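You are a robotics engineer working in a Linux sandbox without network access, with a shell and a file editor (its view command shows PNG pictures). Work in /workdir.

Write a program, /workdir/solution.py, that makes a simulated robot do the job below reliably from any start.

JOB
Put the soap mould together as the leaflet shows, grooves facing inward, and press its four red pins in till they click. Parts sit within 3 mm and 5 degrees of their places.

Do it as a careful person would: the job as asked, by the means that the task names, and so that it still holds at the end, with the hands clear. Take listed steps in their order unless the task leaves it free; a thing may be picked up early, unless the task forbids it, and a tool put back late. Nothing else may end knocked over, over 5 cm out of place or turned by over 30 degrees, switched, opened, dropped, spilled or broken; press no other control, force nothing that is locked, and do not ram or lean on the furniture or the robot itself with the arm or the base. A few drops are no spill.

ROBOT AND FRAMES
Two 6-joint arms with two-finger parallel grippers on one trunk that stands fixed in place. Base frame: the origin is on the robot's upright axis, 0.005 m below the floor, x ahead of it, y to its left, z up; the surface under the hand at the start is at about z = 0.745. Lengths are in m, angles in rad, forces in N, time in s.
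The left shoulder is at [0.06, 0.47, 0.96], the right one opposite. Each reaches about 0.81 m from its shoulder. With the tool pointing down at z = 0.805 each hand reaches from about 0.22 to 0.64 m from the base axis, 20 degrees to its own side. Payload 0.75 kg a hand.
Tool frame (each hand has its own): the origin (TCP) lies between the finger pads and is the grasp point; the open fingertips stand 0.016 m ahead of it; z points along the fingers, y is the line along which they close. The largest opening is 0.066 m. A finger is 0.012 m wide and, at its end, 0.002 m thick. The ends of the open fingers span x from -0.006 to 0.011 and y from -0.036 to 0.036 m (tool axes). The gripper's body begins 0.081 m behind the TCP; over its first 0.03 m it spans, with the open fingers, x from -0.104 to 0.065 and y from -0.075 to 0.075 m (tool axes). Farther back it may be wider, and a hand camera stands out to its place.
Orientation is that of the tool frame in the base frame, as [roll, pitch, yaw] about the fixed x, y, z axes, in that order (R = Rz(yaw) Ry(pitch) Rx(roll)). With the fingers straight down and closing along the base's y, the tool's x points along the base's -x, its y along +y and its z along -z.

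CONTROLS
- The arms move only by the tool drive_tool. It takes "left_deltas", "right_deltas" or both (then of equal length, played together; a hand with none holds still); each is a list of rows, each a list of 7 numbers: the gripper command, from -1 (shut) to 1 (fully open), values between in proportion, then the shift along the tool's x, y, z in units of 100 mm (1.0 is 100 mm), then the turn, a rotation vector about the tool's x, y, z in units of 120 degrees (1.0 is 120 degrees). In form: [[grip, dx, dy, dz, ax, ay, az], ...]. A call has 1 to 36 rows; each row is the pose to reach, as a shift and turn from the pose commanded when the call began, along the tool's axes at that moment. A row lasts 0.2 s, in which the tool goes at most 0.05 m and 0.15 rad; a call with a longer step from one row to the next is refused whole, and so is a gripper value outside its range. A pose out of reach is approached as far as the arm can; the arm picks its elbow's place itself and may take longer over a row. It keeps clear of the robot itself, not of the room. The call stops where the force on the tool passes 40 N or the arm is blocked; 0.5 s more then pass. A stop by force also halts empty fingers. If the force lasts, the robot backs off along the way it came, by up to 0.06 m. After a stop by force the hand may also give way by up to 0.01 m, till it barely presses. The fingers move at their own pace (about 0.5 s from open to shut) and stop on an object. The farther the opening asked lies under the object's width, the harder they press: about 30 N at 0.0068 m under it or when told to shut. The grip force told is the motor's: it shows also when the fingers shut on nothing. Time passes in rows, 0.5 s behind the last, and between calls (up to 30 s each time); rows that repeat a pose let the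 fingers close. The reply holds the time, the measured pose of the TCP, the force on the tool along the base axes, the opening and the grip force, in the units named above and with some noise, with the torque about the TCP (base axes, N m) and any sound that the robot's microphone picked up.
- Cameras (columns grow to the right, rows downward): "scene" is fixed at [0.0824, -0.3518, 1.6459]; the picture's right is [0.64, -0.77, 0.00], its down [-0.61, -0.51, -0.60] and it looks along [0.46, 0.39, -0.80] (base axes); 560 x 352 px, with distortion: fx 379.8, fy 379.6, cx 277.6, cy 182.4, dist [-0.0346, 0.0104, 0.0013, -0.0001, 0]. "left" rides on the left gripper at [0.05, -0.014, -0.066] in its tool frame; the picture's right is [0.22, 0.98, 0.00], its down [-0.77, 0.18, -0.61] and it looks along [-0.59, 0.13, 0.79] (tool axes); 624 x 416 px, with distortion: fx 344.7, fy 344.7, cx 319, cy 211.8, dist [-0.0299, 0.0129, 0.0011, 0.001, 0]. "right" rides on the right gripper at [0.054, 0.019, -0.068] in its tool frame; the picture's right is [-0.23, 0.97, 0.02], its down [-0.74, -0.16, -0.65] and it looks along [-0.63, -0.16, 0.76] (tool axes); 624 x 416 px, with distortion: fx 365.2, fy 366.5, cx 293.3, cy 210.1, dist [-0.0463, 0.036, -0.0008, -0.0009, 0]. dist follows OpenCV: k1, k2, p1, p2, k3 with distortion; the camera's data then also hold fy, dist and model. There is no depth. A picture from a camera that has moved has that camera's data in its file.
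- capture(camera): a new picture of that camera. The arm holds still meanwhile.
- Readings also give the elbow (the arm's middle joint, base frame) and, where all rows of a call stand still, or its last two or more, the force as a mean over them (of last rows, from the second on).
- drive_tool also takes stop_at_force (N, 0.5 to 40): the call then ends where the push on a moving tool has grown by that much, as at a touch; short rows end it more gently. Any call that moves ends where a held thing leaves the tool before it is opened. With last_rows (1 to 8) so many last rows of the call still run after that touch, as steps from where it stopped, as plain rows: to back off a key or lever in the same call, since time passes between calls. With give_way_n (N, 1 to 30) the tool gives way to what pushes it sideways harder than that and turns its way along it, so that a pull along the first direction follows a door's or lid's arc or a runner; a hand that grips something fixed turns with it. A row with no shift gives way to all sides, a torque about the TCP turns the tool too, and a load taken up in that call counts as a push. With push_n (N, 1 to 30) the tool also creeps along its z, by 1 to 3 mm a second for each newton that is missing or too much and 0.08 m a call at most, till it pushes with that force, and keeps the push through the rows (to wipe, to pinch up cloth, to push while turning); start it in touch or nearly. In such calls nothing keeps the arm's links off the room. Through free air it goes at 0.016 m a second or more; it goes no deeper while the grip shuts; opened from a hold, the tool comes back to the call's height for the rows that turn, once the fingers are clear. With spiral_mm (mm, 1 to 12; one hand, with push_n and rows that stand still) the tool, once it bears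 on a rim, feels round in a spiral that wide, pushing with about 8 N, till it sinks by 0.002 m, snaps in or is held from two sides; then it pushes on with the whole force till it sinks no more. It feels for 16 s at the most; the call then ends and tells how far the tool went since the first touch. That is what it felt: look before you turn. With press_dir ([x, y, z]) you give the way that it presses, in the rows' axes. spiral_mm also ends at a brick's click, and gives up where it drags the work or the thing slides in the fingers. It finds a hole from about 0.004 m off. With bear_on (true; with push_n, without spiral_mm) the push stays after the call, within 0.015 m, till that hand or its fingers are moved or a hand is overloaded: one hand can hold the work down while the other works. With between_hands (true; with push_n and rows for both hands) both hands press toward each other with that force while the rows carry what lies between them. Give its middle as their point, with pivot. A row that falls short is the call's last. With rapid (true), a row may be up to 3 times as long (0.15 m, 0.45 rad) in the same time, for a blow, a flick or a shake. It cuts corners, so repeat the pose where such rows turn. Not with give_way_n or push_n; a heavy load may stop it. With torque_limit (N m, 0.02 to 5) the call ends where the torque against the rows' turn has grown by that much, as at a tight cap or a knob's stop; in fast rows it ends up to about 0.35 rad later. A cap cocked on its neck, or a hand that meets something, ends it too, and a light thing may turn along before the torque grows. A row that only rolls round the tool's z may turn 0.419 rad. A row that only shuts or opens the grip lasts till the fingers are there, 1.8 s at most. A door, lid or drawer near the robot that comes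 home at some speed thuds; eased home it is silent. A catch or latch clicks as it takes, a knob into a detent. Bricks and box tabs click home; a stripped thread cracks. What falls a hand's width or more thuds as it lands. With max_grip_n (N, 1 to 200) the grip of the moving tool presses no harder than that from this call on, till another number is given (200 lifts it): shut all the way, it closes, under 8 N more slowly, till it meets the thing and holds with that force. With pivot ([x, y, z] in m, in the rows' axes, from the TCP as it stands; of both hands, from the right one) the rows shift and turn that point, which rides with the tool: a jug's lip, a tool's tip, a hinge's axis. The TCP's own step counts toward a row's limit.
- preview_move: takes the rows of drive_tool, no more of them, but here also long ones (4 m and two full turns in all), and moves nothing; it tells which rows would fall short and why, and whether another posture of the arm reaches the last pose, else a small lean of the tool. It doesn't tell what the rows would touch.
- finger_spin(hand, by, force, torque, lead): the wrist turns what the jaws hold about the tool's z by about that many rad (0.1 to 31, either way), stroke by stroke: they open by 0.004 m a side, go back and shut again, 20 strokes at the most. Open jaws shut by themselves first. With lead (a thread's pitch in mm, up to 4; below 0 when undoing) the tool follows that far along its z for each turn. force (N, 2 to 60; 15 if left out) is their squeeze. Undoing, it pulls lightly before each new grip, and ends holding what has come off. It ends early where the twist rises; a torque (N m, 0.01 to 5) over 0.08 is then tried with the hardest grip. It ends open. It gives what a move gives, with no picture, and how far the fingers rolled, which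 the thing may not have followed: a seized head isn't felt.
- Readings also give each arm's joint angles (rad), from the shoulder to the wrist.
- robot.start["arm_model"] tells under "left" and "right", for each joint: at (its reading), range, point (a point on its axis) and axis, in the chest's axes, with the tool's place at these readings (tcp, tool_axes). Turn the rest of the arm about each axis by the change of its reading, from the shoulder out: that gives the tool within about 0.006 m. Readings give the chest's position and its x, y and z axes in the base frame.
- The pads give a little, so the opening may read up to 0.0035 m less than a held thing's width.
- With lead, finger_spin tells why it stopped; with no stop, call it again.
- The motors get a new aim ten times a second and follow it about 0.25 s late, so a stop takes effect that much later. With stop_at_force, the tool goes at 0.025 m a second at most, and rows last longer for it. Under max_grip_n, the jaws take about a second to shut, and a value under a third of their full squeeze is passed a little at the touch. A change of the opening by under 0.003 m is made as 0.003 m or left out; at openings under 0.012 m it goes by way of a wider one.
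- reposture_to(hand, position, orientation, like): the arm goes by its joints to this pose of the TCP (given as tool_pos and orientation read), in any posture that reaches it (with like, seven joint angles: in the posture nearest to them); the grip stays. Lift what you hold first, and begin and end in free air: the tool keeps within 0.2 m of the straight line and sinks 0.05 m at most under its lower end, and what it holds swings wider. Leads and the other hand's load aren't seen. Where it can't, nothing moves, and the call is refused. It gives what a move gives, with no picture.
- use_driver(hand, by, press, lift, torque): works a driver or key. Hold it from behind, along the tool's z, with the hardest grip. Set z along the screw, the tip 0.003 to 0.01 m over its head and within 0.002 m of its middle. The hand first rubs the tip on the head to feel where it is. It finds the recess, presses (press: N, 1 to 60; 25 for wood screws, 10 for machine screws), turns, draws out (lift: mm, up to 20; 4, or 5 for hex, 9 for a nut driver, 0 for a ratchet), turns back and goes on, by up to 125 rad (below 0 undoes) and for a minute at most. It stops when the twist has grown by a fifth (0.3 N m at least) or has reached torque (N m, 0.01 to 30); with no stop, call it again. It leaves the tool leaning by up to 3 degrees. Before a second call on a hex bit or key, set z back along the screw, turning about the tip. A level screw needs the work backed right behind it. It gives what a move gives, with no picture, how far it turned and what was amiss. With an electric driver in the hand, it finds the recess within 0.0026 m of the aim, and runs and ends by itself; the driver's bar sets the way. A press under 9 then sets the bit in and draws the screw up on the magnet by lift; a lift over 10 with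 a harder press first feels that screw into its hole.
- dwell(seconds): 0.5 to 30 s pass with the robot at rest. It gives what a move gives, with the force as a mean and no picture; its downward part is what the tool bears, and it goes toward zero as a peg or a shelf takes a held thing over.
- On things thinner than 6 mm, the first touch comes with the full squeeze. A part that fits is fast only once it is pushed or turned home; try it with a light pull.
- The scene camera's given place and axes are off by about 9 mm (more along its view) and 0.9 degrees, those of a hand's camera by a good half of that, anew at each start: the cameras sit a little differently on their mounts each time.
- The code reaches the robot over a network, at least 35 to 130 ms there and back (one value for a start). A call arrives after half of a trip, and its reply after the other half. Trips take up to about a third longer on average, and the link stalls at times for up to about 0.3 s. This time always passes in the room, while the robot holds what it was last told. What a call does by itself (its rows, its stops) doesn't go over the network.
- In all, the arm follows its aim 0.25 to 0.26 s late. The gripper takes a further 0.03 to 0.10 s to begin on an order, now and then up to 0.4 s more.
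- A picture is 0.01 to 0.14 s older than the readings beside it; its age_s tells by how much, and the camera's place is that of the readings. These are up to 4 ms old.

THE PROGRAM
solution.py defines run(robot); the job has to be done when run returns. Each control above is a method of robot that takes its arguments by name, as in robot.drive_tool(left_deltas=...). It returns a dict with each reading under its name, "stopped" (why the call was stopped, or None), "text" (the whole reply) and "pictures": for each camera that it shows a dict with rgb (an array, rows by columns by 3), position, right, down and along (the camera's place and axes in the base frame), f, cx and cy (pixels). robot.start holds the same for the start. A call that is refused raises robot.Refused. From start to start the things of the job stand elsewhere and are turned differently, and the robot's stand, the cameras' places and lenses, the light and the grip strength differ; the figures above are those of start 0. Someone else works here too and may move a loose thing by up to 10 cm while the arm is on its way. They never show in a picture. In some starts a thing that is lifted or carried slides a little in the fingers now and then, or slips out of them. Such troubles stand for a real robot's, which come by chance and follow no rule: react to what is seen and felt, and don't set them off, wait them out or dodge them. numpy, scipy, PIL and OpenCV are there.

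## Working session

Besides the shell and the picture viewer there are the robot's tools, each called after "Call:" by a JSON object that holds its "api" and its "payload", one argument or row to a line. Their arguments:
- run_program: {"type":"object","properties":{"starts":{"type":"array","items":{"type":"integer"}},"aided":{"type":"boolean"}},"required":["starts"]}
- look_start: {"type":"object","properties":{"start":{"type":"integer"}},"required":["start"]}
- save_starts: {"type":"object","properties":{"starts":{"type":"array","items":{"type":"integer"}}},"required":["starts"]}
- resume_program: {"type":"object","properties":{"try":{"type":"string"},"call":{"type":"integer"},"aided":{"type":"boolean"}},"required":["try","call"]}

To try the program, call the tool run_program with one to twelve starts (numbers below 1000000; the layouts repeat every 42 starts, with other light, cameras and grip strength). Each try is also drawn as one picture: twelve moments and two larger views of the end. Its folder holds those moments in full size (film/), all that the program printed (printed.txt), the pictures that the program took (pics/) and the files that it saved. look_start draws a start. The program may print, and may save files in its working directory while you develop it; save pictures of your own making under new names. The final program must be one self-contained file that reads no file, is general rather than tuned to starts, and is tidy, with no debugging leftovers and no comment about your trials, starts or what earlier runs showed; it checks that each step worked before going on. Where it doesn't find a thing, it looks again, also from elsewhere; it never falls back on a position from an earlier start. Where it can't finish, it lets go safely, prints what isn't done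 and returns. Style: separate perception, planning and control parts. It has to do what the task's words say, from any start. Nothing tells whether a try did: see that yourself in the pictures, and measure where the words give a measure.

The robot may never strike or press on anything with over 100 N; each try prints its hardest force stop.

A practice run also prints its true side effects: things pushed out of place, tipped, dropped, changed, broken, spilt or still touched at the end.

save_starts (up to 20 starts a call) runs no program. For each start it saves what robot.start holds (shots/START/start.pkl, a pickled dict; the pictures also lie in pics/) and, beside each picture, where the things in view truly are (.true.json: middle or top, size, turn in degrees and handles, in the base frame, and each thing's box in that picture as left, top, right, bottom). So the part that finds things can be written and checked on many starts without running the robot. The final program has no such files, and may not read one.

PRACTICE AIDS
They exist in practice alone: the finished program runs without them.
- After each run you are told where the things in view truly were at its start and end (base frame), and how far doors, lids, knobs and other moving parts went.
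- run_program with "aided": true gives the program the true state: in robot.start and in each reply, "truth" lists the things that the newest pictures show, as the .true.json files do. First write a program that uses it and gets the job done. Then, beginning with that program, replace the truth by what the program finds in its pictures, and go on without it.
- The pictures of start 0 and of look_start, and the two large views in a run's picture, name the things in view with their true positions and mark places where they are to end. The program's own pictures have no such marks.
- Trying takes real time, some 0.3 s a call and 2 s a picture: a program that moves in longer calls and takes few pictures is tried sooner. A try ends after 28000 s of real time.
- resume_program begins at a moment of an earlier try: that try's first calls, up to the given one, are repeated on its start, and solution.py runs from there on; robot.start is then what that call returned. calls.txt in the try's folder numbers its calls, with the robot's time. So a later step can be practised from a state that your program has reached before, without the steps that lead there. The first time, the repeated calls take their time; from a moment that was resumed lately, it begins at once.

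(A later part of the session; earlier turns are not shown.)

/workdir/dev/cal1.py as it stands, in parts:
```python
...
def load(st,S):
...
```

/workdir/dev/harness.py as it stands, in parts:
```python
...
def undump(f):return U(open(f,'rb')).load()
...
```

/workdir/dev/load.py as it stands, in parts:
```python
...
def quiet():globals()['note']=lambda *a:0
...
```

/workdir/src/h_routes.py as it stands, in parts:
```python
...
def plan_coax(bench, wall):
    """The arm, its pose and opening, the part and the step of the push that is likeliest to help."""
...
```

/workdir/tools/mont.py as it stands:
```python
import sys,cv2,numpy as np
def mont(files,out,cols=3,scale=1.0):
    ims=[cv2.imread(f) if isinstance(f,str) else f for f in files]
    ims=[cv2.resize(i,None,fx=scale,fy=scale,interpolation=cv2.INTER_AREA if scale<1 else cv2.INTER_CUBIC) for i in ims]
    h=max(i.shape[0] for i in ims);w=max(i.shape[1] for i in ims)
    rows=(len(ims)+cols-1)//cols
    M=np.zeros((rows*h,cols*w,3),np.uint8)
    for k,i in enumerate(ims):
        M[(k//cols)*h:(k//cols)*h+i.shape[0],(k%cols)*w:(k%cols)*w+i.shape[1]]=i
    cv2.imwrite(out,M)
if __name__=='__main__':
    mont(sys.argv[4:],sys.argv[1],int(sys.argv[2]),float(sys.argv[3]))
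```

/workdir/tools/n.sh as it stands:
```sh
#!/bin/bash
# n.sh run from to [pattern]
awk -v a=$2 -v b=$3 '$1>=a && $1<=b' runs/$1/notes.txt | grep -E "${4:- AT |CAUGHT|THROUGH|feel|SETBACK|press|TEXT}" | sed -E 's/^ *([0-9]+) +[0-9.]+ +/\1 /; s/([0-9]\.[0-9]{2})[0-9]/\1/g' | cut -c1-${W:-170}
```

Call:
{"api": "run_program", "payload": {
  "starts": [146,147,148,149,150,151,152,153,154,155,156,157],
  "aided": true
}}

```text
start 146: the program ran to its end; ended at 1570 s after 1263 calls; force stops 0; side effects: none; picture: runs/038_start146/film.png
truly, at the start (base frame, m): long mould wall middle [0.421, 0.308, 0.767], turned 2.0 degrees; short mould wall middle [0.376, 0.4, 0.767], turned -172.0 degrees; long mould wall middle [0.448, 0.348, 0.767], turned 3.0 degrees; short mould wall middle [0.349, 0.486, 0.767], turned 180.0 degrees; long divider middle [0.447, -0.104, 0.774], turned -156.0 degrees; long divider middle [0.459, -0.131, 0.774], turned -156.0 degrees; short divider middle [0.471, -0.158, 0.774], turned -156.0 degrees; short divider middle [0.483, -0.185, 0.774], turned -156.0 degrees; short divider middle [0.494, -0.212, 0.774], turned -156.0 degrees; short divider middle [0.484, -0.249, 0.774], turned -156.0 degrees; locking pin middle [0.321, 0.267, 0.753], turned 64.0 degrees; locking pin middle [0.261, -0.037, 0.753], turned -149.0 degrees; locking pin middle [0.271, -0.1, 0.753], turned -104.0 degrees; locking pin middle [0.234, 0.264, 0.753], turned 54.0 degrees; divider holder middle [0.477, -0.171, 0.756], turned -66.0 degrees; pin block middle [0.267, 0.098, 0.763], turned -88.0 degrees
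truly, at the end (base frame, m): long mould wall middle [0.349, 0.1, 0.785], turned -88.0 degrees; short mould wall middle [0.429, 0.22, 0.785], turned -178.0 degrees; long mould wall middle [0.517, 0.106, 0.785], turned 92.0 degrees; short mould wall middle [0.437, -0.013, 0.785], turned 2.0 degrees; long divider middle [0.407, 0.102, 0.787], turned -88.0 degrees; long divider middle [0.459, 0.104, 0.787], turned -88.0 degrees; short divider middle [0.433, 0.126, 0.787], turned 2.0 degrees; short divider middle [0.431, 0.169, 0.787], turned 2.0 degrees; short divider middle [0.436, 0.038, 0.787], turned -178.0 degrees; short divider middle [0.434, 0.082, 0.787], turned -178.0 degrees; locking pin middle [0.344, 0.217, 0.789], turned 65.0 degrees; locking pin middle [0.52, -0.01, 0.789], turned -111.0 degrees; locking pin middle [0.352, -0.015, 0.79], turned -136.0 degrees; locking pin middle [0.513, 0.223, 0.79], turned -136.0 degrees; divider holder middle [0.476, -0.171, 0.756], turned -67.0 degrees; pin block middle [0.267, 0.098, 0.763], turned -88.0 degrees
Setback: the left hand met something.
The mould is put together and its pins are pressed home.

start 147: the program ran to its end; ended at 1338 s after 1056 calls; force stops 0; side effects: none; picture: runs/038_start147/film.png
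truly, at the start (base frame, m): long mould wall middle [0.536, 0.286, 0.766], turned -9.0 degrees; short mould wall middle [0.575, 0.21, 0.766], turned 161.0 degrees; long mould wall middle [0.486, 0.108, 0.766], turned 175.0 degrees; short mould wall middle [0.492, 0.164, 0.766], turned 168.0 degrees; long divider middle [0.474, -0.275, 0.772], turned -178.0 degrees; long divider middle [0.475, -0.303, 0.772], turned -178.0 degrees; short divider middle [0.476, -0.331, 0.772], turned -178.0 degrees; short divider middle [0.477, -0.359, 0.772], turned -178.0 degrees; short divider middle [0.478, -0.387, 0.772], turned -178.0 degrees; short divider middle [0.478, -0.415, 0.772], turned -178.0 degrees; locking pin middle [0.313, -0.169, 0.753], turned -73.0 degrees; locking pin middle [0.365, -0.397, 0.753], turned -143.0 degrees; locking pin middle [0.391, 0.06, 0.753], turned -6.0 degrees; locking pin middle [0.317, -0.262, 0.753], turned 173.0 degrees; pin block middle [0.336, -0.051, 0.762], turned -95.0 degrees; mould base middle [0.505, -0.068, 0.757], turned -96.0 degrees
truly, at the end (base frame, m): long mould wall middle [0.426, -0.06, 0.783], turned -96.0 degrees; short mould wall middle [0.517, 0.042, 0.783], turned 174.0 degrees; long mould wall middle [0.586, -0.076, 0.783], turned 84.0 degrees; short mould wall middle [0.495, -0.179, 0.783], turned -6.0 degrees; long divider middle [0.482, -0.066, 0.785], turned 84.0 degrees; long divider middle [0.531, -0.071, 0.785], turned 84.0 degrees; short divider middle [0.504, -0.089, 0.785], turned -6.0 degrees; short divider middle [0.5, -0.131, 0.785], turned 174.0 degrees; short divider middle [0.513, -0.005, 0.785], turned -6.0 degrees; short divider middle [0.508, -0.047, 0.785], turned -6.0 degrees;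 locking pin middle [0.415, -0.171, 0.787], turned 151.0 degrees; locking pin middle [0.436, 0.05, 0.787], turned 180.0 degrees; locking pin middle [0.596, 0.034, 0.787], turned -39.0 degrees; locking pin middle [0.575, -0.187, 0.787], turned 170.0 degrees; divider holder middle [0.477, -0.348, 0.755], turned -88.0 degrees
The mould is put together and its pins are pressed home.

start 148: the program ran to its end; ended at 1666 s after 1408 calls; force stops 1, the hardest at 40 N; side effects: none; picture: runs/038_start148/film.png
truly, at the start (base frame, m): long mould wall middle [0.393, 0.093, 0.755], turned -12.0 degrees; short mould wall middle [0.555, 0.145, 0.755], turned 4.0 degrees; long mould wall middle [0.464, 0.252, 0.755], turned -28.0 degrees; short mould wall middle [0.625, 0.309, 0.755], turned 135.0 degrees; long divider middle [0.413, -0.304, 0.761], turned 161.0 degrees; long divider middle [0.404, -0.33, 0.761], turned 161.0 degrees; short divider middle [0.395, -0.357, 0.761], turned 161.0 degrees; short divider middle [0.386, -0.383, 0.761], turned 161.0 degrees; short divider middle [0.377, -0.409, 0.761], turned 161.0 degrees; short divider middle [0.368, -0.436, 0.761], turned 161.0 degrees; locking pin middle [0.245, -0.208, 0.742], turned -165.0 degrees; locking pin middle [0.295, 0.067, 0.742], turned -82.0 degrees; locking pin middle [0.356, 0.167, 0.742], turned 88.0 degrees; locking pin middle [0.218, -0.092, 0.742], turned -95.0 degrees; mould base middle [0.422, -0.088, 0.745], turned -103.0 degrees; pin block middle [0.268, -0.047, 0.751], turned -102.0 degrees
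truly, at the end (base frame, m): long mould wall middle [0.345, -0.068, 0.772], turned -103.0 degrees; short mould wall middle [0.397, -0.195, 0.772], turned -13.0 degrees; long mould wall middle [0.501, -0.106, 0.772], turned 77.0 degrees; short mould wall middle [0.448, 0.02, 0.772], turned 167.0 degrees; long divider middle [0.399, -0.081, 0.774], turned -103.0 degrees; long divider middle [0.447, -0.093, 0.774], turned -103.0 degrees; short divider middle [0.418, -0.108, 0.774], turned -13.0 degrees; short divider middle [0.427, -0.067, 0.774], turned 167.0 degrees; short divider middle [0.408, -0.148, 0.774], turned -13.0 degrees; short divider middle [0.438, -0.026, 0.774], turned -13.0 degrees; locking pin middle [0.474, -0.214, 0.776], turned 120.0 degrees; locking pin middle [0.526, 0.001, 0.776], turned 155.0 degrees; locking pin middle [0.37, 0.038, 0.776], turned 172.0 degrees; locking pin middle [0.319, -0.177, 0.776], turned -66.0 degrees; divider holder middle [0.39, -0.372, 0.744], turned -108.0 degrees; pin block middle [0.293, -0.066, 0.751], turned -102.0 degrees
The mould is put together and its pins are pressed home.

start 149: the program ran to its end; ended at 1434 s after 1029 calls; force stops 0; side effects: none; picture: runs/038_start149/film.png
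truly, at the start (base frame, m): long mould wall middle [0.514, 0.106, 0.761], turned -11.0 degrees; short mould wall middle [0.441, 0.205, 0.761], turned 172.0 degrees; long mould wall middle [0.553, 0.251, 0.761], turned 165.0 degrees; short mould wall middle [0.64, 0.344, 0.761], turned 0.0 degrees; long divider middle [0.436, -0.336, 0.768], turned 147.0 degrees; long divider middle [0.42, -0.361, 0.768], turned 147.0 degrees; short divider middle [0.404, -0.385, 0.768], turned 147.0 degrees; short divider middle [0.388, -0.41, 0.768], turned 147.0 degrees; short divider middle [0.372, -0.434, 0.768], turned 147.0 degrees; short divider middle [0.356, -0.458, 0.768], turned 147.0 degrees; locking pin middle [0.261, -0.306, 0.748], turned 161.0 degrees; locking pin middle [0.318, 0.017, 0.747], turned 158.0 degrees; locking pin middle [0.345, 0.146, 0.747], turned 168.0 degrees; locking pin middle [0.221, -0.218, 0.747], turned -119.0 degrees; pin block middle [0.287, -0.06, 0.757], turned -96.0 degrees; mould base middle [0.484, -0.107, 0.751], turned -110.0 degrees
truly, at the end (base frame, m): long mould wall middle [0.405, -0.079, 0.779], turned -110.0 degrees; short mould wall middle [0.525, 0.002, 0.779], turned 160.0 degrees; long mould wall middle [0.564, -0.136, 0.779], turned 70.0 degrees; short mould wall middle [0.444, -0.216, 0.779], turned -20.0 degrees; long divider middle [0.509, -0.116, 0.781], turned 70.0 degrees; long divider middle [0.46, -0.099, 0.781], turned 70.0 degrees; short divider middle [0.477, -0.128, 0.781], turned -20.0 degrees; short divider middle [0.462, -0.169, 0.781], turned 160.0 degrees; short divider middle [0.492, -0.087, 0.781], turned -20.0 degrees; short divider middle [0.508, -0.046, 0.781], turned -20.0 degrees; locking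 pin middle [0.603, -0.027, 0.783], turned -136.0 degrees; locking pin middle [0.522, -0.245, 0.784], turned -62.0 degrees; locking pin middle [0.446, 0.031, 0.784], turned 178.0 degrees; locking pin middle [0.365, -0.187, 0.783], turned -44.0 degrees; divider holder middle [0.396, -0.397, 0.75], turned -124.0 degrees; pin block middle [0.288, -0.095, 0.757], turned -87.0 degrees
Setback: the pin is not where it was.
The mould is put together and its pins are pressed home.

start 150: the program ran to its end; ended at 1754 s after 791 calls; force stops 0; side effects: sm side0 on the floor; sm holder on the floor; sm long0 on the floor; sm long1 on the floor; sm cross0 on the floor; sm cross1 on the floor; picture: runs/038_start150/film.png
truly, at the start (base frame, m): long mould wall middle [0.621, 0.226, 0.762], turned -4.0 degrees; short mould wall middle [0.707, 0.342, 0.762], turned -16.0 degrees; long mould wall middle [0.622, 0.439, 0.762], turned 156.0 degrees; short mould wall middle [0.548, 0.314, 0.762], turned 170.0 degrees; long divider middle [0.555, -0.208, 0.768], turned 135.0 degrees; long divider middle [0.534, -0.229, 0.768], turned 135.0 degrees; short divider middle [0.513, -0.249, 0.768], turned 135.0 degrees; short divider middle [0.492, -0.27, 0.768], turned 135.0 degrees; short divider middle [0.472, -0.291, 0.768], turned 135.0 degrees; short divider middle [0.451, -0.312, 0.768], turned -45.0 degrees; locking pin middle [0.37, 0.195, 0.747], turned 51.0 degrees; locking pin middle [0.387, -0.002, 0.748], turned 178.0 degrees; locking pin middle [0.329, -0.085, 0.747], turned -110.0 degrees; locking pin middle [0.382, -0.114, 0.747], turned 170.0 degrees; pin block middle [0.369, 0.056, 0.757], turned -99.0 degrees; mould base middle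 [0.533, 0.056, 0.751], turned -95.0 degrees
truly, at the end (base frame, m): long mould wall middle [0.1, -0.37, 0.023], turned -140.0 degrees; short mould wall middle [0.697, 0.504, 0.762], turned 50.0 degrees; long mould wall middle [0.448, 0.063, 0.779], turned 85.0 degrees; short mould wall middle [0.546, 0.323, 0.762], turned 180.0 degrees; long divider middle [0.082, -0.298, 0.03], turned 105.0 degrees; locking pin middle [0.37, 0.195, 0.747], turned 51.0 degrees; locking pin middle [0.387, -0.002, 0.748], turned 178.0 degrees; locking pin middle [0.365, -0.05, 0.748], turned -89.0 degrees
Setback: the long wall does not sit in its place.
Setback: the long wall has slid too far in the fingers.
Setback: the long wall is not where it was.
Setback: the long wall cannot be made out in the right hand.
Setback: the long wall cannot be made out in the right hand.
Setback: the long wall cannot be made out in the right hand.
Setback: the long wall cannot be made out in the left hand.
Setback: the long wall is not where it was.
Setback: the left hand missed the long wall.
Setback: the long wall is not where it was.
Setback: there is no way to put in a long wall.
Setback: there is no way to put in a long wall.
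Setback: the long wall has been moved.
Setback: the left hand missed the long wall.
Setback: the long wall is not where it was.
Not done: 1 of the long walls are not in place.
Not done: 2 of the short walls are not in place.
Not done: 4 of the pins are not in place.
Not done: 2 of the long dividers are not in place.
Not done: 4 of the short dividers are not in place.

start 151: the program ran to its end; ended at 1428 s after 1094 calls; force stops 0; side effects: none; picture: runs/038_start151/film.png
truly, at the start (base frame, m): long mould wall middle [0.561, 0.087, 0.756], turned -8.0 degrees; short mould wall middle [0.598, 0.201, 0.756], turned -6.0 degrees; long mould wall middle [0.5, 0.149, 0.756], turned -2.0 degrees; short mould wall middle [0.655, 0.328, 0.756], turned -42.0 degrees; long divider middle [0.554, -0.313, 0.762], turned 157.0 degrees; long divider middle [0.543, -0.339, 0.762], turned -23.0 degrees; short divider middle [0.532, -0.365, 0.762], turned 157.0 degrees; short divider middle [0.521, -0.391, 0.762], turned 157.0 degrees; short divider middle [0.51, -0.417, 0.762], turned 157.0 degrees; short divider middle [0.498, -0.443, 0.762], turned 157.0 degrees; locking pin middle [0.372, -0.277, 0.743], turned -86.0 degrees; locking pin middle [0.371, 0.076, 0.743], turned -177.0 degrees; locking pin middle [0.342, -0.004, 0.743], turned 153.0 degrees; locking pin middle [0.334, -0.388, 0.743], turned 90.0 degrees; divider holder middle [0.526, -0.378, 0.745], turned -113.0 degrees; pin block middle [0.346, -0.125, 0.752], turned -107.0 degrees
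truly, at the end (base frame, m): long mould wall middle [0.431, -0.094, 0.773], turned -101.0 degrees; short mould wall middle [0.532, 0.002, 0.773], turned 170.0 degrees; long mould wall middle [0.592, -0.124, 0.773], turned 79.0 degrees; short mould wall middle [0.491, -0.219, 0.773], turned -11.0 degrees; long divider middle [0.537, -0.113, 0.776], turned -101.0 degrees; long divider middle [0.488, -0.104, 0.776], turned 79.0 degrees; short divider middle [0.524, -0.046, 0.776], turned 169.0 degrees; short divider middle [0.5, -0.172, 0.776], turned -11.0 degrees; short divider middle [0.516, -0.088, 0.776], turned -11.0 degrees; short divider middle [0.508, -0.13, 0.776], turned -10.0 degrees; locking pin middle [0.612, -0.013, 0.778], turned -125.0 degrees; locking pin middle [0.411, -0.205, 0.778], turned -95.0 degrees; locking pin middle [0.571, -0.234, 0.778], turned 60.0 degrees; locking pin middle [0.452, 0.016, 0.778], turned -163.0 degrees; divider holder middle [0.526, -0.378, 0.745], turned -113.0 degrees; pin block middle [0.346, -0.125, 0.752], turned -107.0 degrees
The mould is put together and its pins are pressed home.

start 152: the program ran to its end; ended at 1831 s after 1248 calls; force stops 0; side effects: none; picture: runs/038_start152/film.png
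truly, at the start (base frame, m): long mould wall middle [0.507, 0.186, 0.752], turned -1.0 degrees; short mould wall middle [0.603, 0.281, 0.752], turned -3.0 degrees; long mould wall middle [0.532, 0.236, 0.752], turned -1.0 degrees; short mould wall middle [0.585, 0.419, 0.752], turned -63.0 degrees; long divider middle [0.541, -0.252, 0.758], turned -169.0 degrees; long divider middle [0.547, -0.281, 0.758], turned -169.0 degrees; short divider middle [0.553, -0.31, 0.758], turned -169.0 degrees; short divider middle [0.558, -0.339, 0.758], turned -169.0 degrees; short divider middle [0.564, -0.368, 0.758], turned -169.0 degrees; short divider middle [0.57, -0.397, 0.758], turned -169.0 degrees; locking pin middle [0.352, 0.092, 0.738], turned 179.0 degrees; locking pin middle [0.408, -0.184, 0.738], turned -43.0 degrees; locking pin middle [0.359, -0.307, 0.738], turned 142.0 degrees; locking pin middle [0.374, -0.232, 0.738], turned -74.0 degrees; divider holder middle [0.556, -0.325, 0.74], turned -79.0 degrees; pin block middle [0.379, 0.005, 0.748], turned -93.0 degrees
truly, at the end (base frame, m): long mould wall middle [0.445, 0.005, 0.77], turned -98.0 degrees; short mould wall middle [0.513, -0.122, 0.77], turned -8.0 degrees; long mould wall middle [0.613, -0.017, 0.77], turned 82.0 degrees; short mould wall middle [0.545, 0.11, 0.77], turned 172.0 degrees; long divider middle [0.555, -0.009, 0.772], turned -98.0 degrees; long divider middle [0.503, -0.003, 0.772], turned -98.0 degrees; short divider middle [0.532, 0.016, 0.772], turned -7.0 degrees; short divider middle [0.52, -0.072, 0.772], turned 172.0 degrees; short divider middle [0.538, 0.06, 0.772], turned -7.0 degrees; short divider middle [0.527, -0.028, 0.772], turned 173.0 degrees; locking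 pin middle [0.628, 0.099, 0.774], turned 102.0 degrees; locking pin middle [0.596, -0.134, 0.774], turned -124.0 degrees; locking pin middle [0.46, 0.122, 0.774], turned -139.0 degrees; locking pin middle [0.428, -0.111, 0.774], turned 135.0 degrees; divider holder middle [0.555, -0.324, 0.74], turned -78.0 degrees
Setback: the long wall does not sit in its place.
Setback: the right hand met something.
Setback: the short wall does not drop home.
Setback: the long divider does not sit in its place.
The mould is put together and its pins are pressed home.

start 153: the program ran to its end; ended at 1381 s after 1053 calls; force stops 0; side effects: none; picture: runs/038_start153/film.png
truly, at the start (base frame, m): long mould wall middle [0.437, 0.107, 0.759], turned 170.0 degrees; short mould wall middle [0.5, 0.206, 0.759], turned -8.0 degrees; long mould wall middle [0.609, 0.27, 0.759], turned 174.0 degrees; short mould wall middle [0.419, 0.168, 0.759], turned -24.0 degrees; long divider middle [0.47, -0.332, 0.765], turned -173.0 degrees; long divider middle [0.473, -0.36, 0.765], turned -173.0 degrees; short divider middle [0.476, -0.388, 0.765], turned -173.0 degrees; short divider middle [0.48, -0.416, 0.765], turned -173.0 degrees; short divider middle [0.483, -0.444, 0.765], turned -173.0 degrees; short divider middle [0.486, -0.471, 0.765], turned -173.0 degrees; locking pin middle [0.281, -0.328, 0.745], turned -135.0 degrees; locking pin middle [0.601, 0.097, 0.745], turned 166.0 degrees; locking pin middle [0.285, -0.236, 0.745], turned 147.0 degrees; locking pin middle [0.262, -0.15, 0.746], turned -64.0 degrees; pin block middle [0.295, -0.067, 0.755], turned -96.0 degrees; divider holder middle [0.478, -0.402, 0.748], turned -83.0 degrees
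truly, at the end (base frame, m): long mould wall middle [0.54, -0.092, 0.776], turned 84.0 degrees; short mould wall middle [0.448, -0.195, 0.776], turned -6.0 degrees; long mould wall middle [0.379, -0.075, 0.776], turned -96.0 degrees; short mould wall middle [0.471, 0.027, 0.776], turned 174.0 degrees; long divider middle [0.485, -0.086, 0.778], turned 84.0 degrees; long divider middle [0.435, -0.081, 0.778], turned 84.0 degrees; short divider middle [0.467, -0.02, 0.778], turned -6.0 degrees; short divider middle [0.453, -0.147, 0.778], turned -6.0 degrees; short divider middle [0.457, -0.105, 0.778], turned -6.0 degrees; short divider middle [0.462, -0.062, 0.778], turned -6.0 degrees; locking pin middle [0.367, -0.187, 0.78], turned -68.0 degrees; locking pin middle [0.551, 0.019, 0.78], turned -166.0 degrees; locking pin middle [0.528, -0.204, 0.78], turned 134.0 degrees; locking pin middle [0.39, 0.035, 0.78], turned -169.0 degrees; divider holder middle [0.478, -0.401, 0.748], turned -83.0 degrees
The mould is put together and its pins are pressed home.

start 154: the program did not end by itself; ended at 594 s after 399 calls; force stops 0; side effects: none; picture: runs/038_start154/film.png
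truly, at the start (base frame, m): long mould wall middle [0.53, 0.185, 0.753], turned -4.0 degrees; short mould wall middle [0.484, 0.291, 0.753], turned -8.0 degrees; long mould wall middle [0.475, 0.229, 0.753], turned -6.0 degrees; short mould wall middle [0.537, 0.385, 0.753], turned 174.0 degrees; long divider middle [0.481, -0.219, 0.759], turned -161.0 degrees; long divider middle [0.49, -0.245, 0.759], turned -161.0 degrees; short divider middle [0.5, -0.272, 0.759], turned -161.0 degrees; short divider middle [0.509, -0.298, 0.759], turned -161.0 degrees; short divider middle [0.518, -0.324, 0.759], turned -161.0 degrees; short divider middle [0.528, -0.351, 0.759], turned -161.0 degrees; locking pin middle [0.251, -0.134, 0.739], turned -75.0 degrees; locking pin middle [0.338, -0.247, 0.739], turned 176.0 degrees; locking pin middle [0.309, 0.158, 0.739], turned -113.0 degrees; locking pin middle [0.233, -0.201, 0.739], turned -71.0 degrees; pin block middle [0.274, -0.005, 0.748], turned -96.0 degrees; mould base middle [0.438, -0.021, 0.743], turned -96.0 degrees
truly, at the end (base frame, m): long mould wall middle [0.358, -0.014, 0.77], turned -96.0 degrees; short mould wall middle [0.425, -0.132, 0.782], turned -6.0 degrees; long mould wall middle [0.519, -0.03, 0.77], turned 85.0 degrees; short mould wall middle [0.449, 0.089, 0.77], turned 174.0 degrees; long divider middle [0.481, -0.219, 0.759], turned -161.0 degrees; long divider middle [0.49, -0.245, 0.759], turned -161.0 degrees; short divider middle [0.5, -0.272, 0.759], turned -161.0 degrees; short divider middle [0.509, -0.298, 0.759], turned -161.0 degrees; short divider middle [0.518, -0.324, 0.759], turned -161.0 degrees; short divider middle [0.528, -0.351, 0.759], turned -161.0 degrees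; locking pin middle [0.251, -0.134, 0.739], turned -75.0 degrees; locking pin middle [0.338, -0.247, 0.739], turned 176.0 degrees; locking pin middle [0.309, 0.158, 0.739], turned -113.0 degrees; locking pin middle [0.233, -0.201, 0.739], turned -71.0 degrees; mould base middle [0.438, -0.021, 0.743], turned -96.0 degrees; pin block middle [0.274, -0.005, 0.748], turned -96.0 degrees
Setback: the pictures of the base disagree.

start 155: the program ran to its end; ended at 1445 s after 995 calls; force stops 0; side effects: none; picture: runs/038_start155/film.png
truly, at the start (base frame, m): long mould wall middle [0.534, 0.119, 0.766], turned -12.0 degrees; short mould wall middle [0.492, 0.274, 0.766], turned 173.0 degrees; long mould wall middle [0.473, 0.198, 0.766], turned -1.0 degrees; short mould wall middle [0.522, 0.412, 0.766], turned 123.0 degrees; long divider middle [0.408, -0.251, 0.773], turned -174.0 degrees; long divider middle [0.411, -0.28, 0.773], turned -174.0 degrees; short divider middle [0.414, -0.31, 0.773], turned -174.0 degrees; short divider middle [0.417, -0.339, 0.773], turned -174.0 degrees; short divider middle [0.421, -0.368, 0.773], turned -174.0 degrees; short divider middle [0.424, -0.397, 0.773], turned -174.0 degrees; locking pin middle [0.243, -0.296, 0.752], turned -73.0 degrees; locking pin middle [0.255, 0.039, 0.752], turned -173.0 degrees; locking pin middle [0.245, -0.14, 0.752], turned -104.0 degrees; locking pin middle [0.24, -0.086, 0.752], turned -136.0 degrees; divider holder middle [0.416, -0.324, 0.755], turned -84.0 degrees; mould base middle [0.447, -0.053, 0.756], turned -99.0 degrees
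truly, at the end (base frame, m): long mould wall middle [0.364, -0.039, 0.784], turned -99.0 degrees; short mould wall middle [0.466, 0.062, 0.784], turned 171.0 degrees; long mould wall middle [0.53, -0.066, 0.784], turned 81.0 degrees; short mould wall middle [0.428, -0.167, 0.784], turned -9.0 degrees; long divider middle [0.422, -0.048, 0.786], turned -99.0 degrees; long divider middle [0.473, -0.057, 0.786], turned 81.0 degrees; short divider middle [0.452, -0.031, 0.786], turned -10.0 degrees; short divider middle [0.437, -0.118, 0.786], turned -9.0 degrees; short divider middle [0.459, 0.012, 0.786], turned -9.0 degrees; short divider middle [0.444, -0.074, 0.786], turned 171.0 degrees; locking pin middle [0.383, 0.075, 0.788], turned 97.0 degrees; locking pin middle [0.549, 0.048, 0.788], turned 85.0 degrees; locking pin middle [0.511, -0.181, 0.788], turned 69.0 degrees; locking pin middle [0.345, -0.154, 0.788], turned 109.0 degrees; divider holder middle [0.416, -0.325, 0.755], turned -83.0 degrees
The mould is put together and its pins are pressed home.

start 156: the program ran to its end; ended at 1735 s after 1328 calls; force stops 0; side effects: none; picture: runs/038_start156/film.png
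truly, at the start (base frame, m): long mould wall middle [0.559, 0.126, 0.753], turned 8.0 degrees; short mould wall middle [0.514, 0.217, 0.753], turned -2.0 degrees; long mould wall middle [0.526, 0.326, 0.753], turned 20.0 degrees; short mould wall middle [0.388, 0.392, 0.753], turned 15.0 degrees; long divider middle [0.564, -0.27, 0.759], turned 176.0 degrees; long divider middle [0.562, -0.298, 0.759], turned 176.0 degrees; short divider middle [0.56, -0.326, 0.759], turned 176.0 degrees; short divider middle [0.558, -0.354, 0.759], turned 176.0 degrees; short divider middle [0.556, -0.382, 0.759], turned 176.0 degrees; short divider middle [0.554, -0.41, 0.759], turned 176.0 degrees; locking pin middle [0.369, -0.302, 0.74], turned -116.0 degrees; locking pin middle [0.424, 0.14, 0.74], turned 76.0 degrees; locking pin middle [0.303, 0.074, 0.74], turned -130.0 degrees; locking pin middle [0.386, -0.418, 0.74], turned 120.0 degrees; pin block middle [0.329, -0.086, 0.748], turned -85.0 degrees; mould base middle [0.49, -0.072, 0.743], turned -80.0 degrees
truly, at the end (base frame, m): long mould wall middle [0.41, -0.085, 0.77], turned -80.0 degrees; short mould wall middle [0.472, 0.039, 0.77], turned -171.0 degrees; long mould wall middle [0.569, -0.058, 0.77], turned 99.0 degrees; short mould wall middle [0.509, -0.181, 0.77], turned 10.0 degrees; long divider middle [0.515, -0.067, 0.772], turned -80.0 degrees; long divider middle [0.466, -0.075, 0.772], turned -80.0 degrees; short divider middle [0.487, -0.05, 0.772], turned -170.0 degrees; short divider middle [0.48, -0.008, 0.772], turned -170.0 degrees; short divider middle [0.494, -0.092, 0.772], turned -170.0 degrees; short divider middle [0.501, -0.133, 0.772], turned 10.0 degrees; locking pin middle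 [0.588, -0.168, 0.774], turned 150.0 degrees; locking pin middle [0.392, 0.025, 0.774], turned -17.0 degrees; locking pin middle [0.551, 0.052, 0.774], turned 126.0 degrees; locking pin middle [0.429, -0.195, 0.774], turned 156.0 degrees; divider holder middle [0.559, -0.34, 0.742], turned -95.0 degrees; pin block middle [0.329, -0.086, 0.748], turned -85.0 degrees
Setback: the pictures of the base disagree.
Setback: the pin does not go in.
Setback: the pin does not sit in its place.
The mould is put together and its pins are pressed home.

start 157: the program did not end by itself; ended at 335 s after 221 calls; force stops 0; side effects: none; picture: runs/038_start157/film.png
truly, at the start (base frame, m): long mould wall middle [0.359, 0.241, 0.76], turned 1.0 degrees; short mould wall middle [0.422, 0.371, 0.76], turned -11.0 degrees; long mould wall middle [0.369, 0.312, 0.76], turned -5.0 degrees; short mould wall middle [0.49, 0.472, 0.76], turned -148.0 degrees; long divider middle [0.474, -0.129, 0.766], turned -172.0 degrees; long divider middle [0.477, -0.157, 0.766], turned -172.0 degrees; short divider middle [0.481, -0.186, 0.766], turned -172.0 degrees; short divider middle [0.485, -0.215, 0.766], turned -172.0 degrees; short divider middle [0.489, -0.243, 0.766], turned -172.0 degrees; short divider middle [0.493, -0.272, 0.766], turned -172.0 degrees; locking pin middle [0.234, 0.147, 0.746], turned 113.0 degrees; locking pin middle [0.313, -0.144, 0.746], turned 126.0 degrees; locking pin middle [0.239, -0.137, 0.746], turned -157.0 degrees; locking pin middle [0.32, -0.294, 0.746], turned -62.0 degrees; mould base middle [0.459, 0.067, 0.75], turned -92.0 degrees; pin block middle [0.252, 0.022, 0.755], turned -87.0 degrees
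truly, at the end (base frame, m): long mould wall middle [0.543, 0.063, 0.777], turned 87.0 degrees; short mould wall middle [0.463, 0.181, 0.792], turned 177.0 degrees; long mould wall middle [0.377, 0.072, 0.777], turned -92.0 degrees; short mould wall middle [0.49, 0.472, 0.76], turned -148.0 degrees; long divider middle [0.474, -0.129, 0.766], turned -172.0 degrees; long divider middle [0.477, -0.157, 0.766], turned -172.0 degrees; short divider middle [0.481, -0.186, 0.766], turned -172.0 degrees; short divider middle [0.485, -0.215, 0.766], turned -172.0 degrees; short divider middle [0.489, -0.243, 0.766], turned -172.0 degrees; short divider middle [0.493, -0.272, 0.766], turned -172.0 degrees; locking pin middle [0.234, 0.147, 0.746], turned 113.0 degrees; locking pin middle [0.239, -0.137, 0.746], turned -157.0 degrees; mould base middle [0.459, 0.067, 0.75], turned -92.0 degrees; pin block middle [0.252, 0.022, 0.755], turned -87.0 degrees; soap mould leaflet middle [0.713, 0.105, 0.877], turned -90.0 degrees; divider holder middle [0.483, -0.2, 0.748], turned -82.0 degrees
```

```bash
cd /workdir; free -m; df -h . /tmp | cat; for s in 154 157; do echo "== $s"; tail -4 runs/038_start$s/notes.txt | cut -c1-200; tail -3 runs/038_start$s/calls.txt | cut -c1-200; cat runs/038_start$s/printed.txt | tail -5; ls -la --time-style=full-iso runs/038_start$s | sort -k7 | tail -4; done; dmesg 2>/dev/null | tail; cat /sys/fs/cgroup/memory.events /sys/fs/cgroup/memory.max /sys/fs/cgroup/memory.peak 2>/dev/null; grep -h END runs/038_*/notes.txt
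```

```text
               total        used        free      shared  buff/cache   available
Mem:            3983         385        2731          13        1117        3598
Swap:              0           0           0
Filesystem      Size  Used Avail Use% Mounted on
/dev/vda        252G   26G   56G  33% /
/dev/vda        252G   26G   56G  33% /
== 154
 399  593.5 PLACED short wall 0 False [0.5 -1.4 3.6 -0.4 -1.4 22.0 -3.7 -0.6 12.6]
 399  593.5 CHECKPOINT step3
 399  593.5  STUCK overhang [-0.4 -2.7] across [0.5 0.7] sunk [15.1 -0.6] splay [1.4 2.3]
 399  593.5  COAX [2.5 -1.3 -2.6 3.0 -0.9 0.3] long wall [0.0 1.0 0.0] 2.664
397 593.5 s drive_tool
398 593.5 s capture
399 593.6 s capture
Setback: the pictures of the base disagree.
-rw-r--r--   1 agent agent  4999856 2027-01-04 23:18:43.793052149 +0000 ck_0399_step3.pkl
-rw-r--r--   1 agent agent    26803 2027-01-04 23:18:43.793052149 +0000 notes.txt
drwxr-xr-x   2 agent agent     4096 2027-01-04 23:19:07.468168892 +0000 film
drwxr-xr-x   4 agent agent     4096 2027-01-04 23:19:10.052168986 +0000 .
== 157
 221  334.7 PLACED short wall 1 False [0.1 0.1 22.1 -0.4 -1.9 7.8 2.8 -1.0 14.8]
 221  334.7 CHECKPOINT step2
 221  334.7  STUCK overhang [0.4 -1.9] across [-0.2 0.1] sunk [11.3 -0.2] splay [0.0 1.9]
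 221  334.7  COAX [1.7 -1.7 2.2 -0.4 -0.1] long wall [0.0 1.0 0.0] 2.221
219 334.7 s drive_tool
220 334.8 s capture
221 334.9 s capture
-rw-r--r--   1 agent agent  4940343 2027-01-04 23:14:07.839141187 +0000 ck_0221_step2.pkl
-rw-r--r--   1 agent agent    15194 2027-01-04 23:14:07.839141187 +0000 notes.txt
drwxr-xr-x   2 agent agent     4096 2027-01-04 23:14:24.476158549 +0000 film
drwxr-xr-x   4 agent agent     4096 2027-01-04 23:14:25.616158590 +0000 .
1263 1570.0 END cpu 239.002 real 2465.613
1056 1337.7 END cpu 193.944 real 2079.688
1408 1666.1 END cpu 255.444 real 2704.823
1029 1433.6 END cpu 223.385 real 2074.987
 791 1754.1 END cpu 1105.139 real 3061.430
1094 1427.7 END cpu 200.277 real 2094.997
1248 1830.8 END cpu 299.053 real 2351.913
1053 1381.0 END cpu 192.569 real 2054.437
 995 1444.7 END cpu 213.138 real 2036.760
1328 1735.3 END cpu 286.338 real 2467.376
```

```bash
cd /workdir && W=170 tools/n.sh 038_start150 1 2000 'ROUTE|SETBACK|STOCK|PLACED|grip|draw|far side|CRASH' | head -70
```

```text
80 STOCK 18 []
80 far side 9.40
80 draw 9.40
80 far side 9.40
80 draw 9.40
80 far side 9.40
80 draw 9.40
80 ROUTE 11.2 long wall pick L x98 z22 t41d at [620.0 438.7]
89 grip 15.40 15.68 24.20
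90 ROUTE 5.3 long wall fit L 0
125 PLACED long wall 0 False [0.5 -3.1 -0.5 0.4 -1.9 -0.4 0.4 -2.7 -0.5]
125 SETBACK the long wall does not sit in its place
155 PLACED long wall 0 False [0.8 -2.9 0.3 0.8 -1.5 0.1 0.8 -2.4 0.2]
155 STOCK 18 []
155 ROUTE 15.5 long wall pick L x112 z29 t35u at [616.8 49.4]
167 grip 15.10 15.68 24.30
168 ROUTE 5.3 long wall fit L 0
173 SETBACK the long wall has slid too far in the fingers
178 ROUTE 15.7 long wall put down L [554.1 601.7 780.0]
187 ROUTE 10.0 long wall pick L x84 z29 t35d at [660.0 540.0]
189 SETBACK the long wall is not where it was
219 STOCK 18 []
243 STOCK 18 []
243 ROUTE 21.0 long wall pick L x56 z21 t-63d flat at [626.4 278.5]
252 grip 42.60 42.84 24.00
253 ROUTE 15.7 long wall hand over L x-112 z29 t-41d
263 grip 13.40 15.68 23.80
265 ROUTE 5.6 long wall fit R 0
274 SETBACK the long wall cannot be made out in the right hand
278 ROUTE 7.7 long wall fit R 0
286 SETBACK the long wall cannot be made out in the right hand
290 ROUTE 13.7 long wall fit R 0
298 SETBACK the long wall cannot be made out in the right hand
302 ROUTE 10.8 long wall put down R [349.3 -314.3 779.9]
314 ROUTE 20.3 long wall pick L x-40 z15 t-180d at [662.3 539.1]
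322 grip 15.10 15.68 23.70
323 ROUTE 6.5 long wall hand over L x56 z22 t41d
329 SETBACK the long wall cannot be made out in the left hand
333 ROUTE 7.1 long wall hand over L x42 z22 t35u
342 grip 15.10 15.68 24.30
344 ROUTE 0.2 long wall fit R 1
382 PLACED long wall 1 True [-0.1 -0.8 0.8 -0.1 1.1 0.6 -0.1 -1.8 0.6]
382 ROUTE 11.1 long wall pick R x-112 z22 t-41d at [410.0 -420.0]
384 SETBACK the long wall is not where it was
414 PLACED long wall 1 True [-0.2 -0.8 0.2 -0.2 0.4 0.4 -0.2 -1.8 0.3]
414 STOCK 10 ['long wall', 'pin', 'long divider', 'short divider']
438 PLACED long wall 1 True [-0.2 -1.1 0.3 -0.2 0.1 0.6 -0.2 -1.7 0.4]
438 STOCK 11 ['pin', 'long divider', 'short divider']
438 ROUTE 18.5 long wall pick L x0 z15 t-155u at [622.7 34.2]
446 grip 0.00 15.68 18.40
447 SETBACK the left hand missed the long wall
478 PLACED long wall 1 True [-0.4 -1.5 0.7 -0.4 -0.4 0.2 -0.3 -1.8 0.5]
478 STOCK 13 ['pin', 'short divider']
502 PLACED long wall 1 True [-0.3 -1.0 0.5 -0.3 0.2 0.5 -0.3 -1.6 0.5]
502 STOCK 12 ['pin', 'short divider']
502 ROUTE 18.0 long wall pick R x40 z15 t155d at [617.1 35.0]
504 SETBACK the long wall is not where it was
534 PLACED long wall 1 True [-0.3 -1.0 0.8 -0.3 0.2 0.4 -0.2 -1.7 0.6]
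534 STOCK 9 ['long wall', 'pin', 'long divider', 'short divider']
558 PLACED long wall 1 True [-0.4 -0.5 0.5 -0.4 0.7 0.2 -0.3 -1.7 0.3]
558 STOCK 10 ['long wall', 'pin', 'long divider', 'short divider']
558 SETBACK there is no way to put in a long wall
588 PLACED long wall 1 True [-0.5 -0.3 0.6 -0.5 1.2 0.3 -0.4 -1.5 0.4]
588 STOCK 11 ['pin', 'long divider', 'short divider']
612 PLACED long wall 1 True [-0.4 0.2 0.5 -0.4 1.7 0.2 -0.3 -1.4 0.3]
612 STOCK 9 ['long wall', 'pin', 'long divider', 'short divider']
612 SETBACK there is no way to put in a long wall
642 PLACED long wall 1 True [-0.1 -1.0 0.6 -0.1 0.2 1.1 -0.2 -1.7 0.8]
642 STOCK 11 ['pin', 'long divider', 'short divider']
666 PLACED long wall 1 True [-0.2 -0.1 0.7 -0.2 1.4 0.2 -0.1 -1.6 0.4]
```

View /workdir/runs/038_start150/film.png

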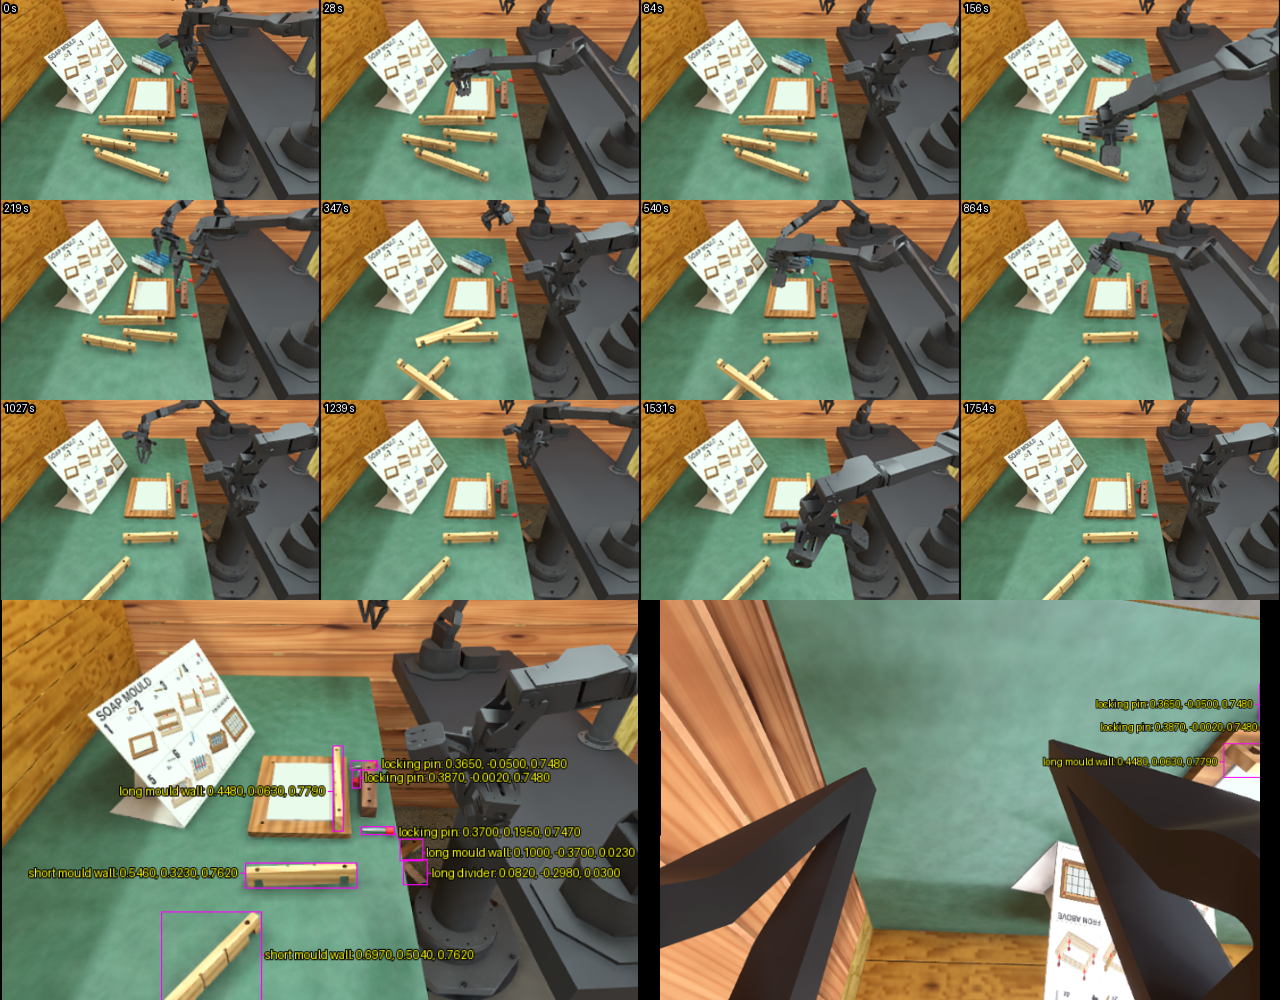

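```bash
cd /workdir && export OPENBLAS_NUM_THREADS=1 && cat > tmp/t2.py <<'E'
exec(open('/workdir/dev/load.py').read())
import tracemalloc,resource
quiet()
J=undump('runs/038_start157/ck_0221_step2.pkl');B=J.bench
w=[p for p in B.mould if p.kind=='short wall' and not p.checked][0]
tracemalloc.start();t=time.time();plan_coax(B,w);print('peak MB',tracemalloc.get_traced_memory()[1]/1e6,time.time()-t,resource.getrusage(0).ru_maxrss/1e3)
E
python tmp/t2.py; cat > tmp/droop.py <<'E'
import glob,re
rows=[]
for f in sorted(glob.glob('/workdir/runs/0[23]*_start*/notes.txt')):
    L=open(f).read().splitlines();cur=None;pend=None
    for l in L:
        m=re.search(r'ROUTE \S+ (long wall) (pick|hand over) (\w) x(-?\d+) z(\d+) t(-?\d+)(\w)( flat)?',l)
        if m: pend=m;continue
        if 'ROUTE' in l and 'long wall' not in l: cur=pend=None
        m=re.search(r' grip (\S+) (\S+) (\S+)',l)
        if m and pend:
            cur=dict(run=f.split('/')[-2].replace('_start',':'),x=abs(int(pend[4])),z=int(pend[5]),t=pend[6]+pend[7],flat=bool(pend[8]),op=float(m[1])-float(m[2]),F=float(m[3]),p=[],sb=[]);rows.append(cur);pend=None
        m=re.search(r' load (\S+) (\S+) \[(.*)\]',l)
        if m and cur: cur['p'].append(float(m[3].split()[4]) if float(m[2])>.3 else 9999)
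        if 'SETBACK' in l and cur: cur['sb'].append(l.split('SETBACK')[1][15:30])
        if 'PLACED long wall' in l and cur and cur['p']: cur=None
print(len(rows))
for r in sorted(rows,key=lambda r:(r['x'],r['F'])):
    if r['x']>=70 or r['p'] and abs(sum(r['p']))>60: print(r['run'],'x',r['x'],'z',r['z'],r['t'],'flat'*r['flat'],'op %.1f'%r['op'],'F',r['F'],[round(v) for v in r['p'][:6]],r['sb'][:1])
E
python tmp/droop.py; grep -n "def clearance" -A14 src/c_*.py; grep -n "def distance" -A10 src/c_*.py; grep -n "def box_distance" -A8 src/a_*.py
```

```text
peak MB 3196.864054 24.69613790512085 3244.52
288
036:27 x 14 z 20 -27d  op -0.6 F 25.3 [84, 0, 1, 0, 0] []
024:0 x 14 z 21 -15d  op -0.5 F 30.2 [-2, 67, 0, 0, -1, -1] []
038:155 x 14 z 22 -15d  op -0.6 F 33.0 [84, 2, 3, 1, 4] []
038:150 x 40 z 15 -180d  op -0.6 F 23.7 [9999, 9999, 1, 9999] ['cannot be made ']
029:18 x 42 z 22 27d  op -0.7 F 26.0 [64, 1, 0, -2, -3, 7] []
034:99 x 42 z 20 -41d  op -0.7 F 33.1 [50, -1, 0, 0, 9, 4] []
034:103 x 49 z 21 -63d flat op -0.1 F 32.9 [9999, 0] []
028:4 x 70 z 20 -35u  op -0.6 F 24.8 [2, 0, 0, 0, -1] []
028:3 x 70 z 21 41d  op -0.8 F 26.7 [-2, -3, 0, 0, 0, -13] []
030:3 x 70 z 21 41d  op -0.8 F 26.7 [-2, 0, 0, -2, -5] []
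029:3 x 70 z 21 41d  op -0.8 F 27.2 [0, -2, 1, -2, -7] []
026:13 x 70 z 22 -41d  op -0.6 F 27.8 [53, 4, 2, 0, 0, -2] []
024:13 x 70 z 22 -41d  op -0.7 F 28.5 [59, 1, 0, 0, 1, 0] []
024:0 x 70 z 21 -41d  op -0.9 F 29.9 [2, 2, 1, 1, 1, -1] []
038:156 x 70 z 20 -27d  op -0.7 F 30.3 [-3, 0, -1, 0, -2] []
036:21 x 70 z 20 -15d  op -0.8 F 30.6 [-6, 0, -1, -8, -3] []
026:9 x 70 z 20 -35u  op -0.7 F 30.7 [2, -3, -4, 0, -6, -1] []
038:147 x 70 z 20 -15d  op -0.9 F 31.5 [2, 0, 1, 0, 3, -8] []
029:5 x 70 z 22 -35u  op -0.5 F 32.5 [-57, -2, -5, 0, -1] []
033:88 x 70 z 20 -35u  op -0.7 F 32.6 [1, -2, -2, -11, 3] []
033:87 x 70 z 21 41d  op -0.8 F 32.8 [1, 0, 1, -3, -3] []
031:45 x 70 z 21 41d  op -0.6 F 32.9 [-5, 4, 3, -2, -4, -12] []
034:131 x 70 z 22 -35u  op -0.6 F 32.9 [-68, -2, -1, -2, 11] []
038:152 x 70 z 22 -41d  op -0.7 F 32.9 [-1, 0, 0, -2, 17, -20] []
033:89 x 70 z 22 -35u  op -0.6 F 33.2 [-2, -2, -4, 1, 6] []
030:5 x 70 z 22 -35u  op -0.5 F 33.4 [1, -2, -4, -1, 3] []
034:103 x 70 z 20 41d  op -0.7 F 33.7 [0, 0, 2, 1, 8, -11] []
033:97 x 84 z 22 -41d  op -0.7 F 25.0 [4, 2, 0, 9, -2] []
028:1 x 84 z 20 -41d  op -0.6 F 26.8 [4, 0, 0, 0, -3] []
028:13 x 84 z 22 -41d  op -0.6 F 28.0 [64, 2, 2, -1, -4] []
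028:9 x 84 z 20 -41d  op -0.6 F 30.6 [3, 1, 2, -14, -3] []
034:127 x 84 z 20 -35d  op -0.9 F 32.7 [68, 1, 0, 0, -1] []
033:93 x 84 z 20 -41d  op -0.8 F 32.9 [2, 2, 2, 4, -23] []
033:93 x 84 z 20 -41d  op -0.8 F 32.9 [0, 1, 2, -4, -7] []
033:85 x 84 z 20 -35u  op -0.7 F 33.0 [-1, -1, 0, 0, 8, 7] []
034:127 x 84 z 20 -35u  op -0.6 F 33.3 [-2, -1, 0, 0, -14, 9] []
036:26 x 98 z 22 -41d  op -0.1 F 22.6 [306, 62, 46, -18, 15, -24] []
038:150 x 98 z 22 41d  op -0.3 F 24.2 [114, 14, 10, 1, 1] []
026:0 x 98 z 21 -35u  op -0.9 F 29.8 [1, -2, -2, 0, -2, 1] []
036:24 x 98 z 22 35u  op -0.5 F 30.5 [4, -5, -3, 1, 0] []
036:24 x 98 z 22 41d  op -0.5 F 31.4 [2, 4, 4, 2, 0] []
033:84 x 98 z 21 -35u  op -0.7 F 32.8 [-1, -2, -4, -16, 11] []
033:93 x 98 z 20 -35d  op -0.2 F 32.8 [1, 2, 1, -1, -6, -2] []
024:5 x 98 z 29 27d  op -0.7 F 33.1 [-1, -4, -2, -3, -2, -6] []
034:127 x 98 z 20 -41d  op -0.3 F 33.1 [-3, 0, -1, 0, -2] []
031:44 x 98 z 22 -0u  op -0.8 F 33.5 [-2, -1, 1, -4, -2] []
036:26 x 112 z 22 -35d  op 0.2 F 23.2 [23, 0, 1, -1, -12] []
038:150 x 112 z 29 -41d  op -2.3 F 23.8 [9999, 9999, 9999, 9999, 9999, 9999] ['cannot be made ']
038:150 x 112 z 29 35u  op -0.6 F 24.3 [-281] ['has slid too fa']
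364:    def clearance(self, centres, radii, ignore=(), table=True):
365-        """How far each set of balls stays from the furniture and the resting things."""
366-        gaps = np.minimum(centres[..., 2] - self.table if table else 1.0, box_distance(centres, *PLATFORM))
367-        gaps = np.minimum(gaps, self.fence[1] - centres @ self.fence[0])
368-        for part in self.resting:
369-            if part not in ignore:
370-                low, high = part.corners.min(0) - 0.08, part.corners.max(0) + 0.08
371-                near = (centres[..., 2] < high[2]) & (centres[..., 0] > low[0])
372-                near &= (centres[..., 1] > low[1]) & (centres[..., 1] < high[1])
373-                gaps[near] = np.minimum(gaps[near], part.distance(centres[near]))
374-        return (gaps - radii).min(-1)
250:    def distance(self, points):
251-        """Signed distance of points from the part, leaving out its notches and grooves."""
252-        local = apply(inverse(self.pose), points) / self.scale
253-        shape = self.shape
254-        boxes = shape.boxes if len(shape.boxes) <= 2 else [(shape.low, shape.high)]
255-        return np.minimum.reduce([box_distance(local, *box) for box in boxes]) * self.scale
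256-
257-
258-class Bench:
259-    """The robot's arms, the table and the things on it."""
260-
99:def box_distance(points, low, high):
100-    """Signed distance of points from an axis-aligned box."""
101-    beyond = np.maximum(low - points, points - high)
102-    x, y, z = beyond[..., 0], beyond[..., 1], beyond[..., 2]
103-    outside = np.sqrt(np.maximum(x, 0) ** 2 + np.maximum(y, 0) ** 2 + np.maximum(z, 0) ** 2)
104-    return outside + np.minimum(np.maximum(np.maximum(x, y), z), 0)
105-
106-
107-def box_entry(origin, rays, low, high):
```

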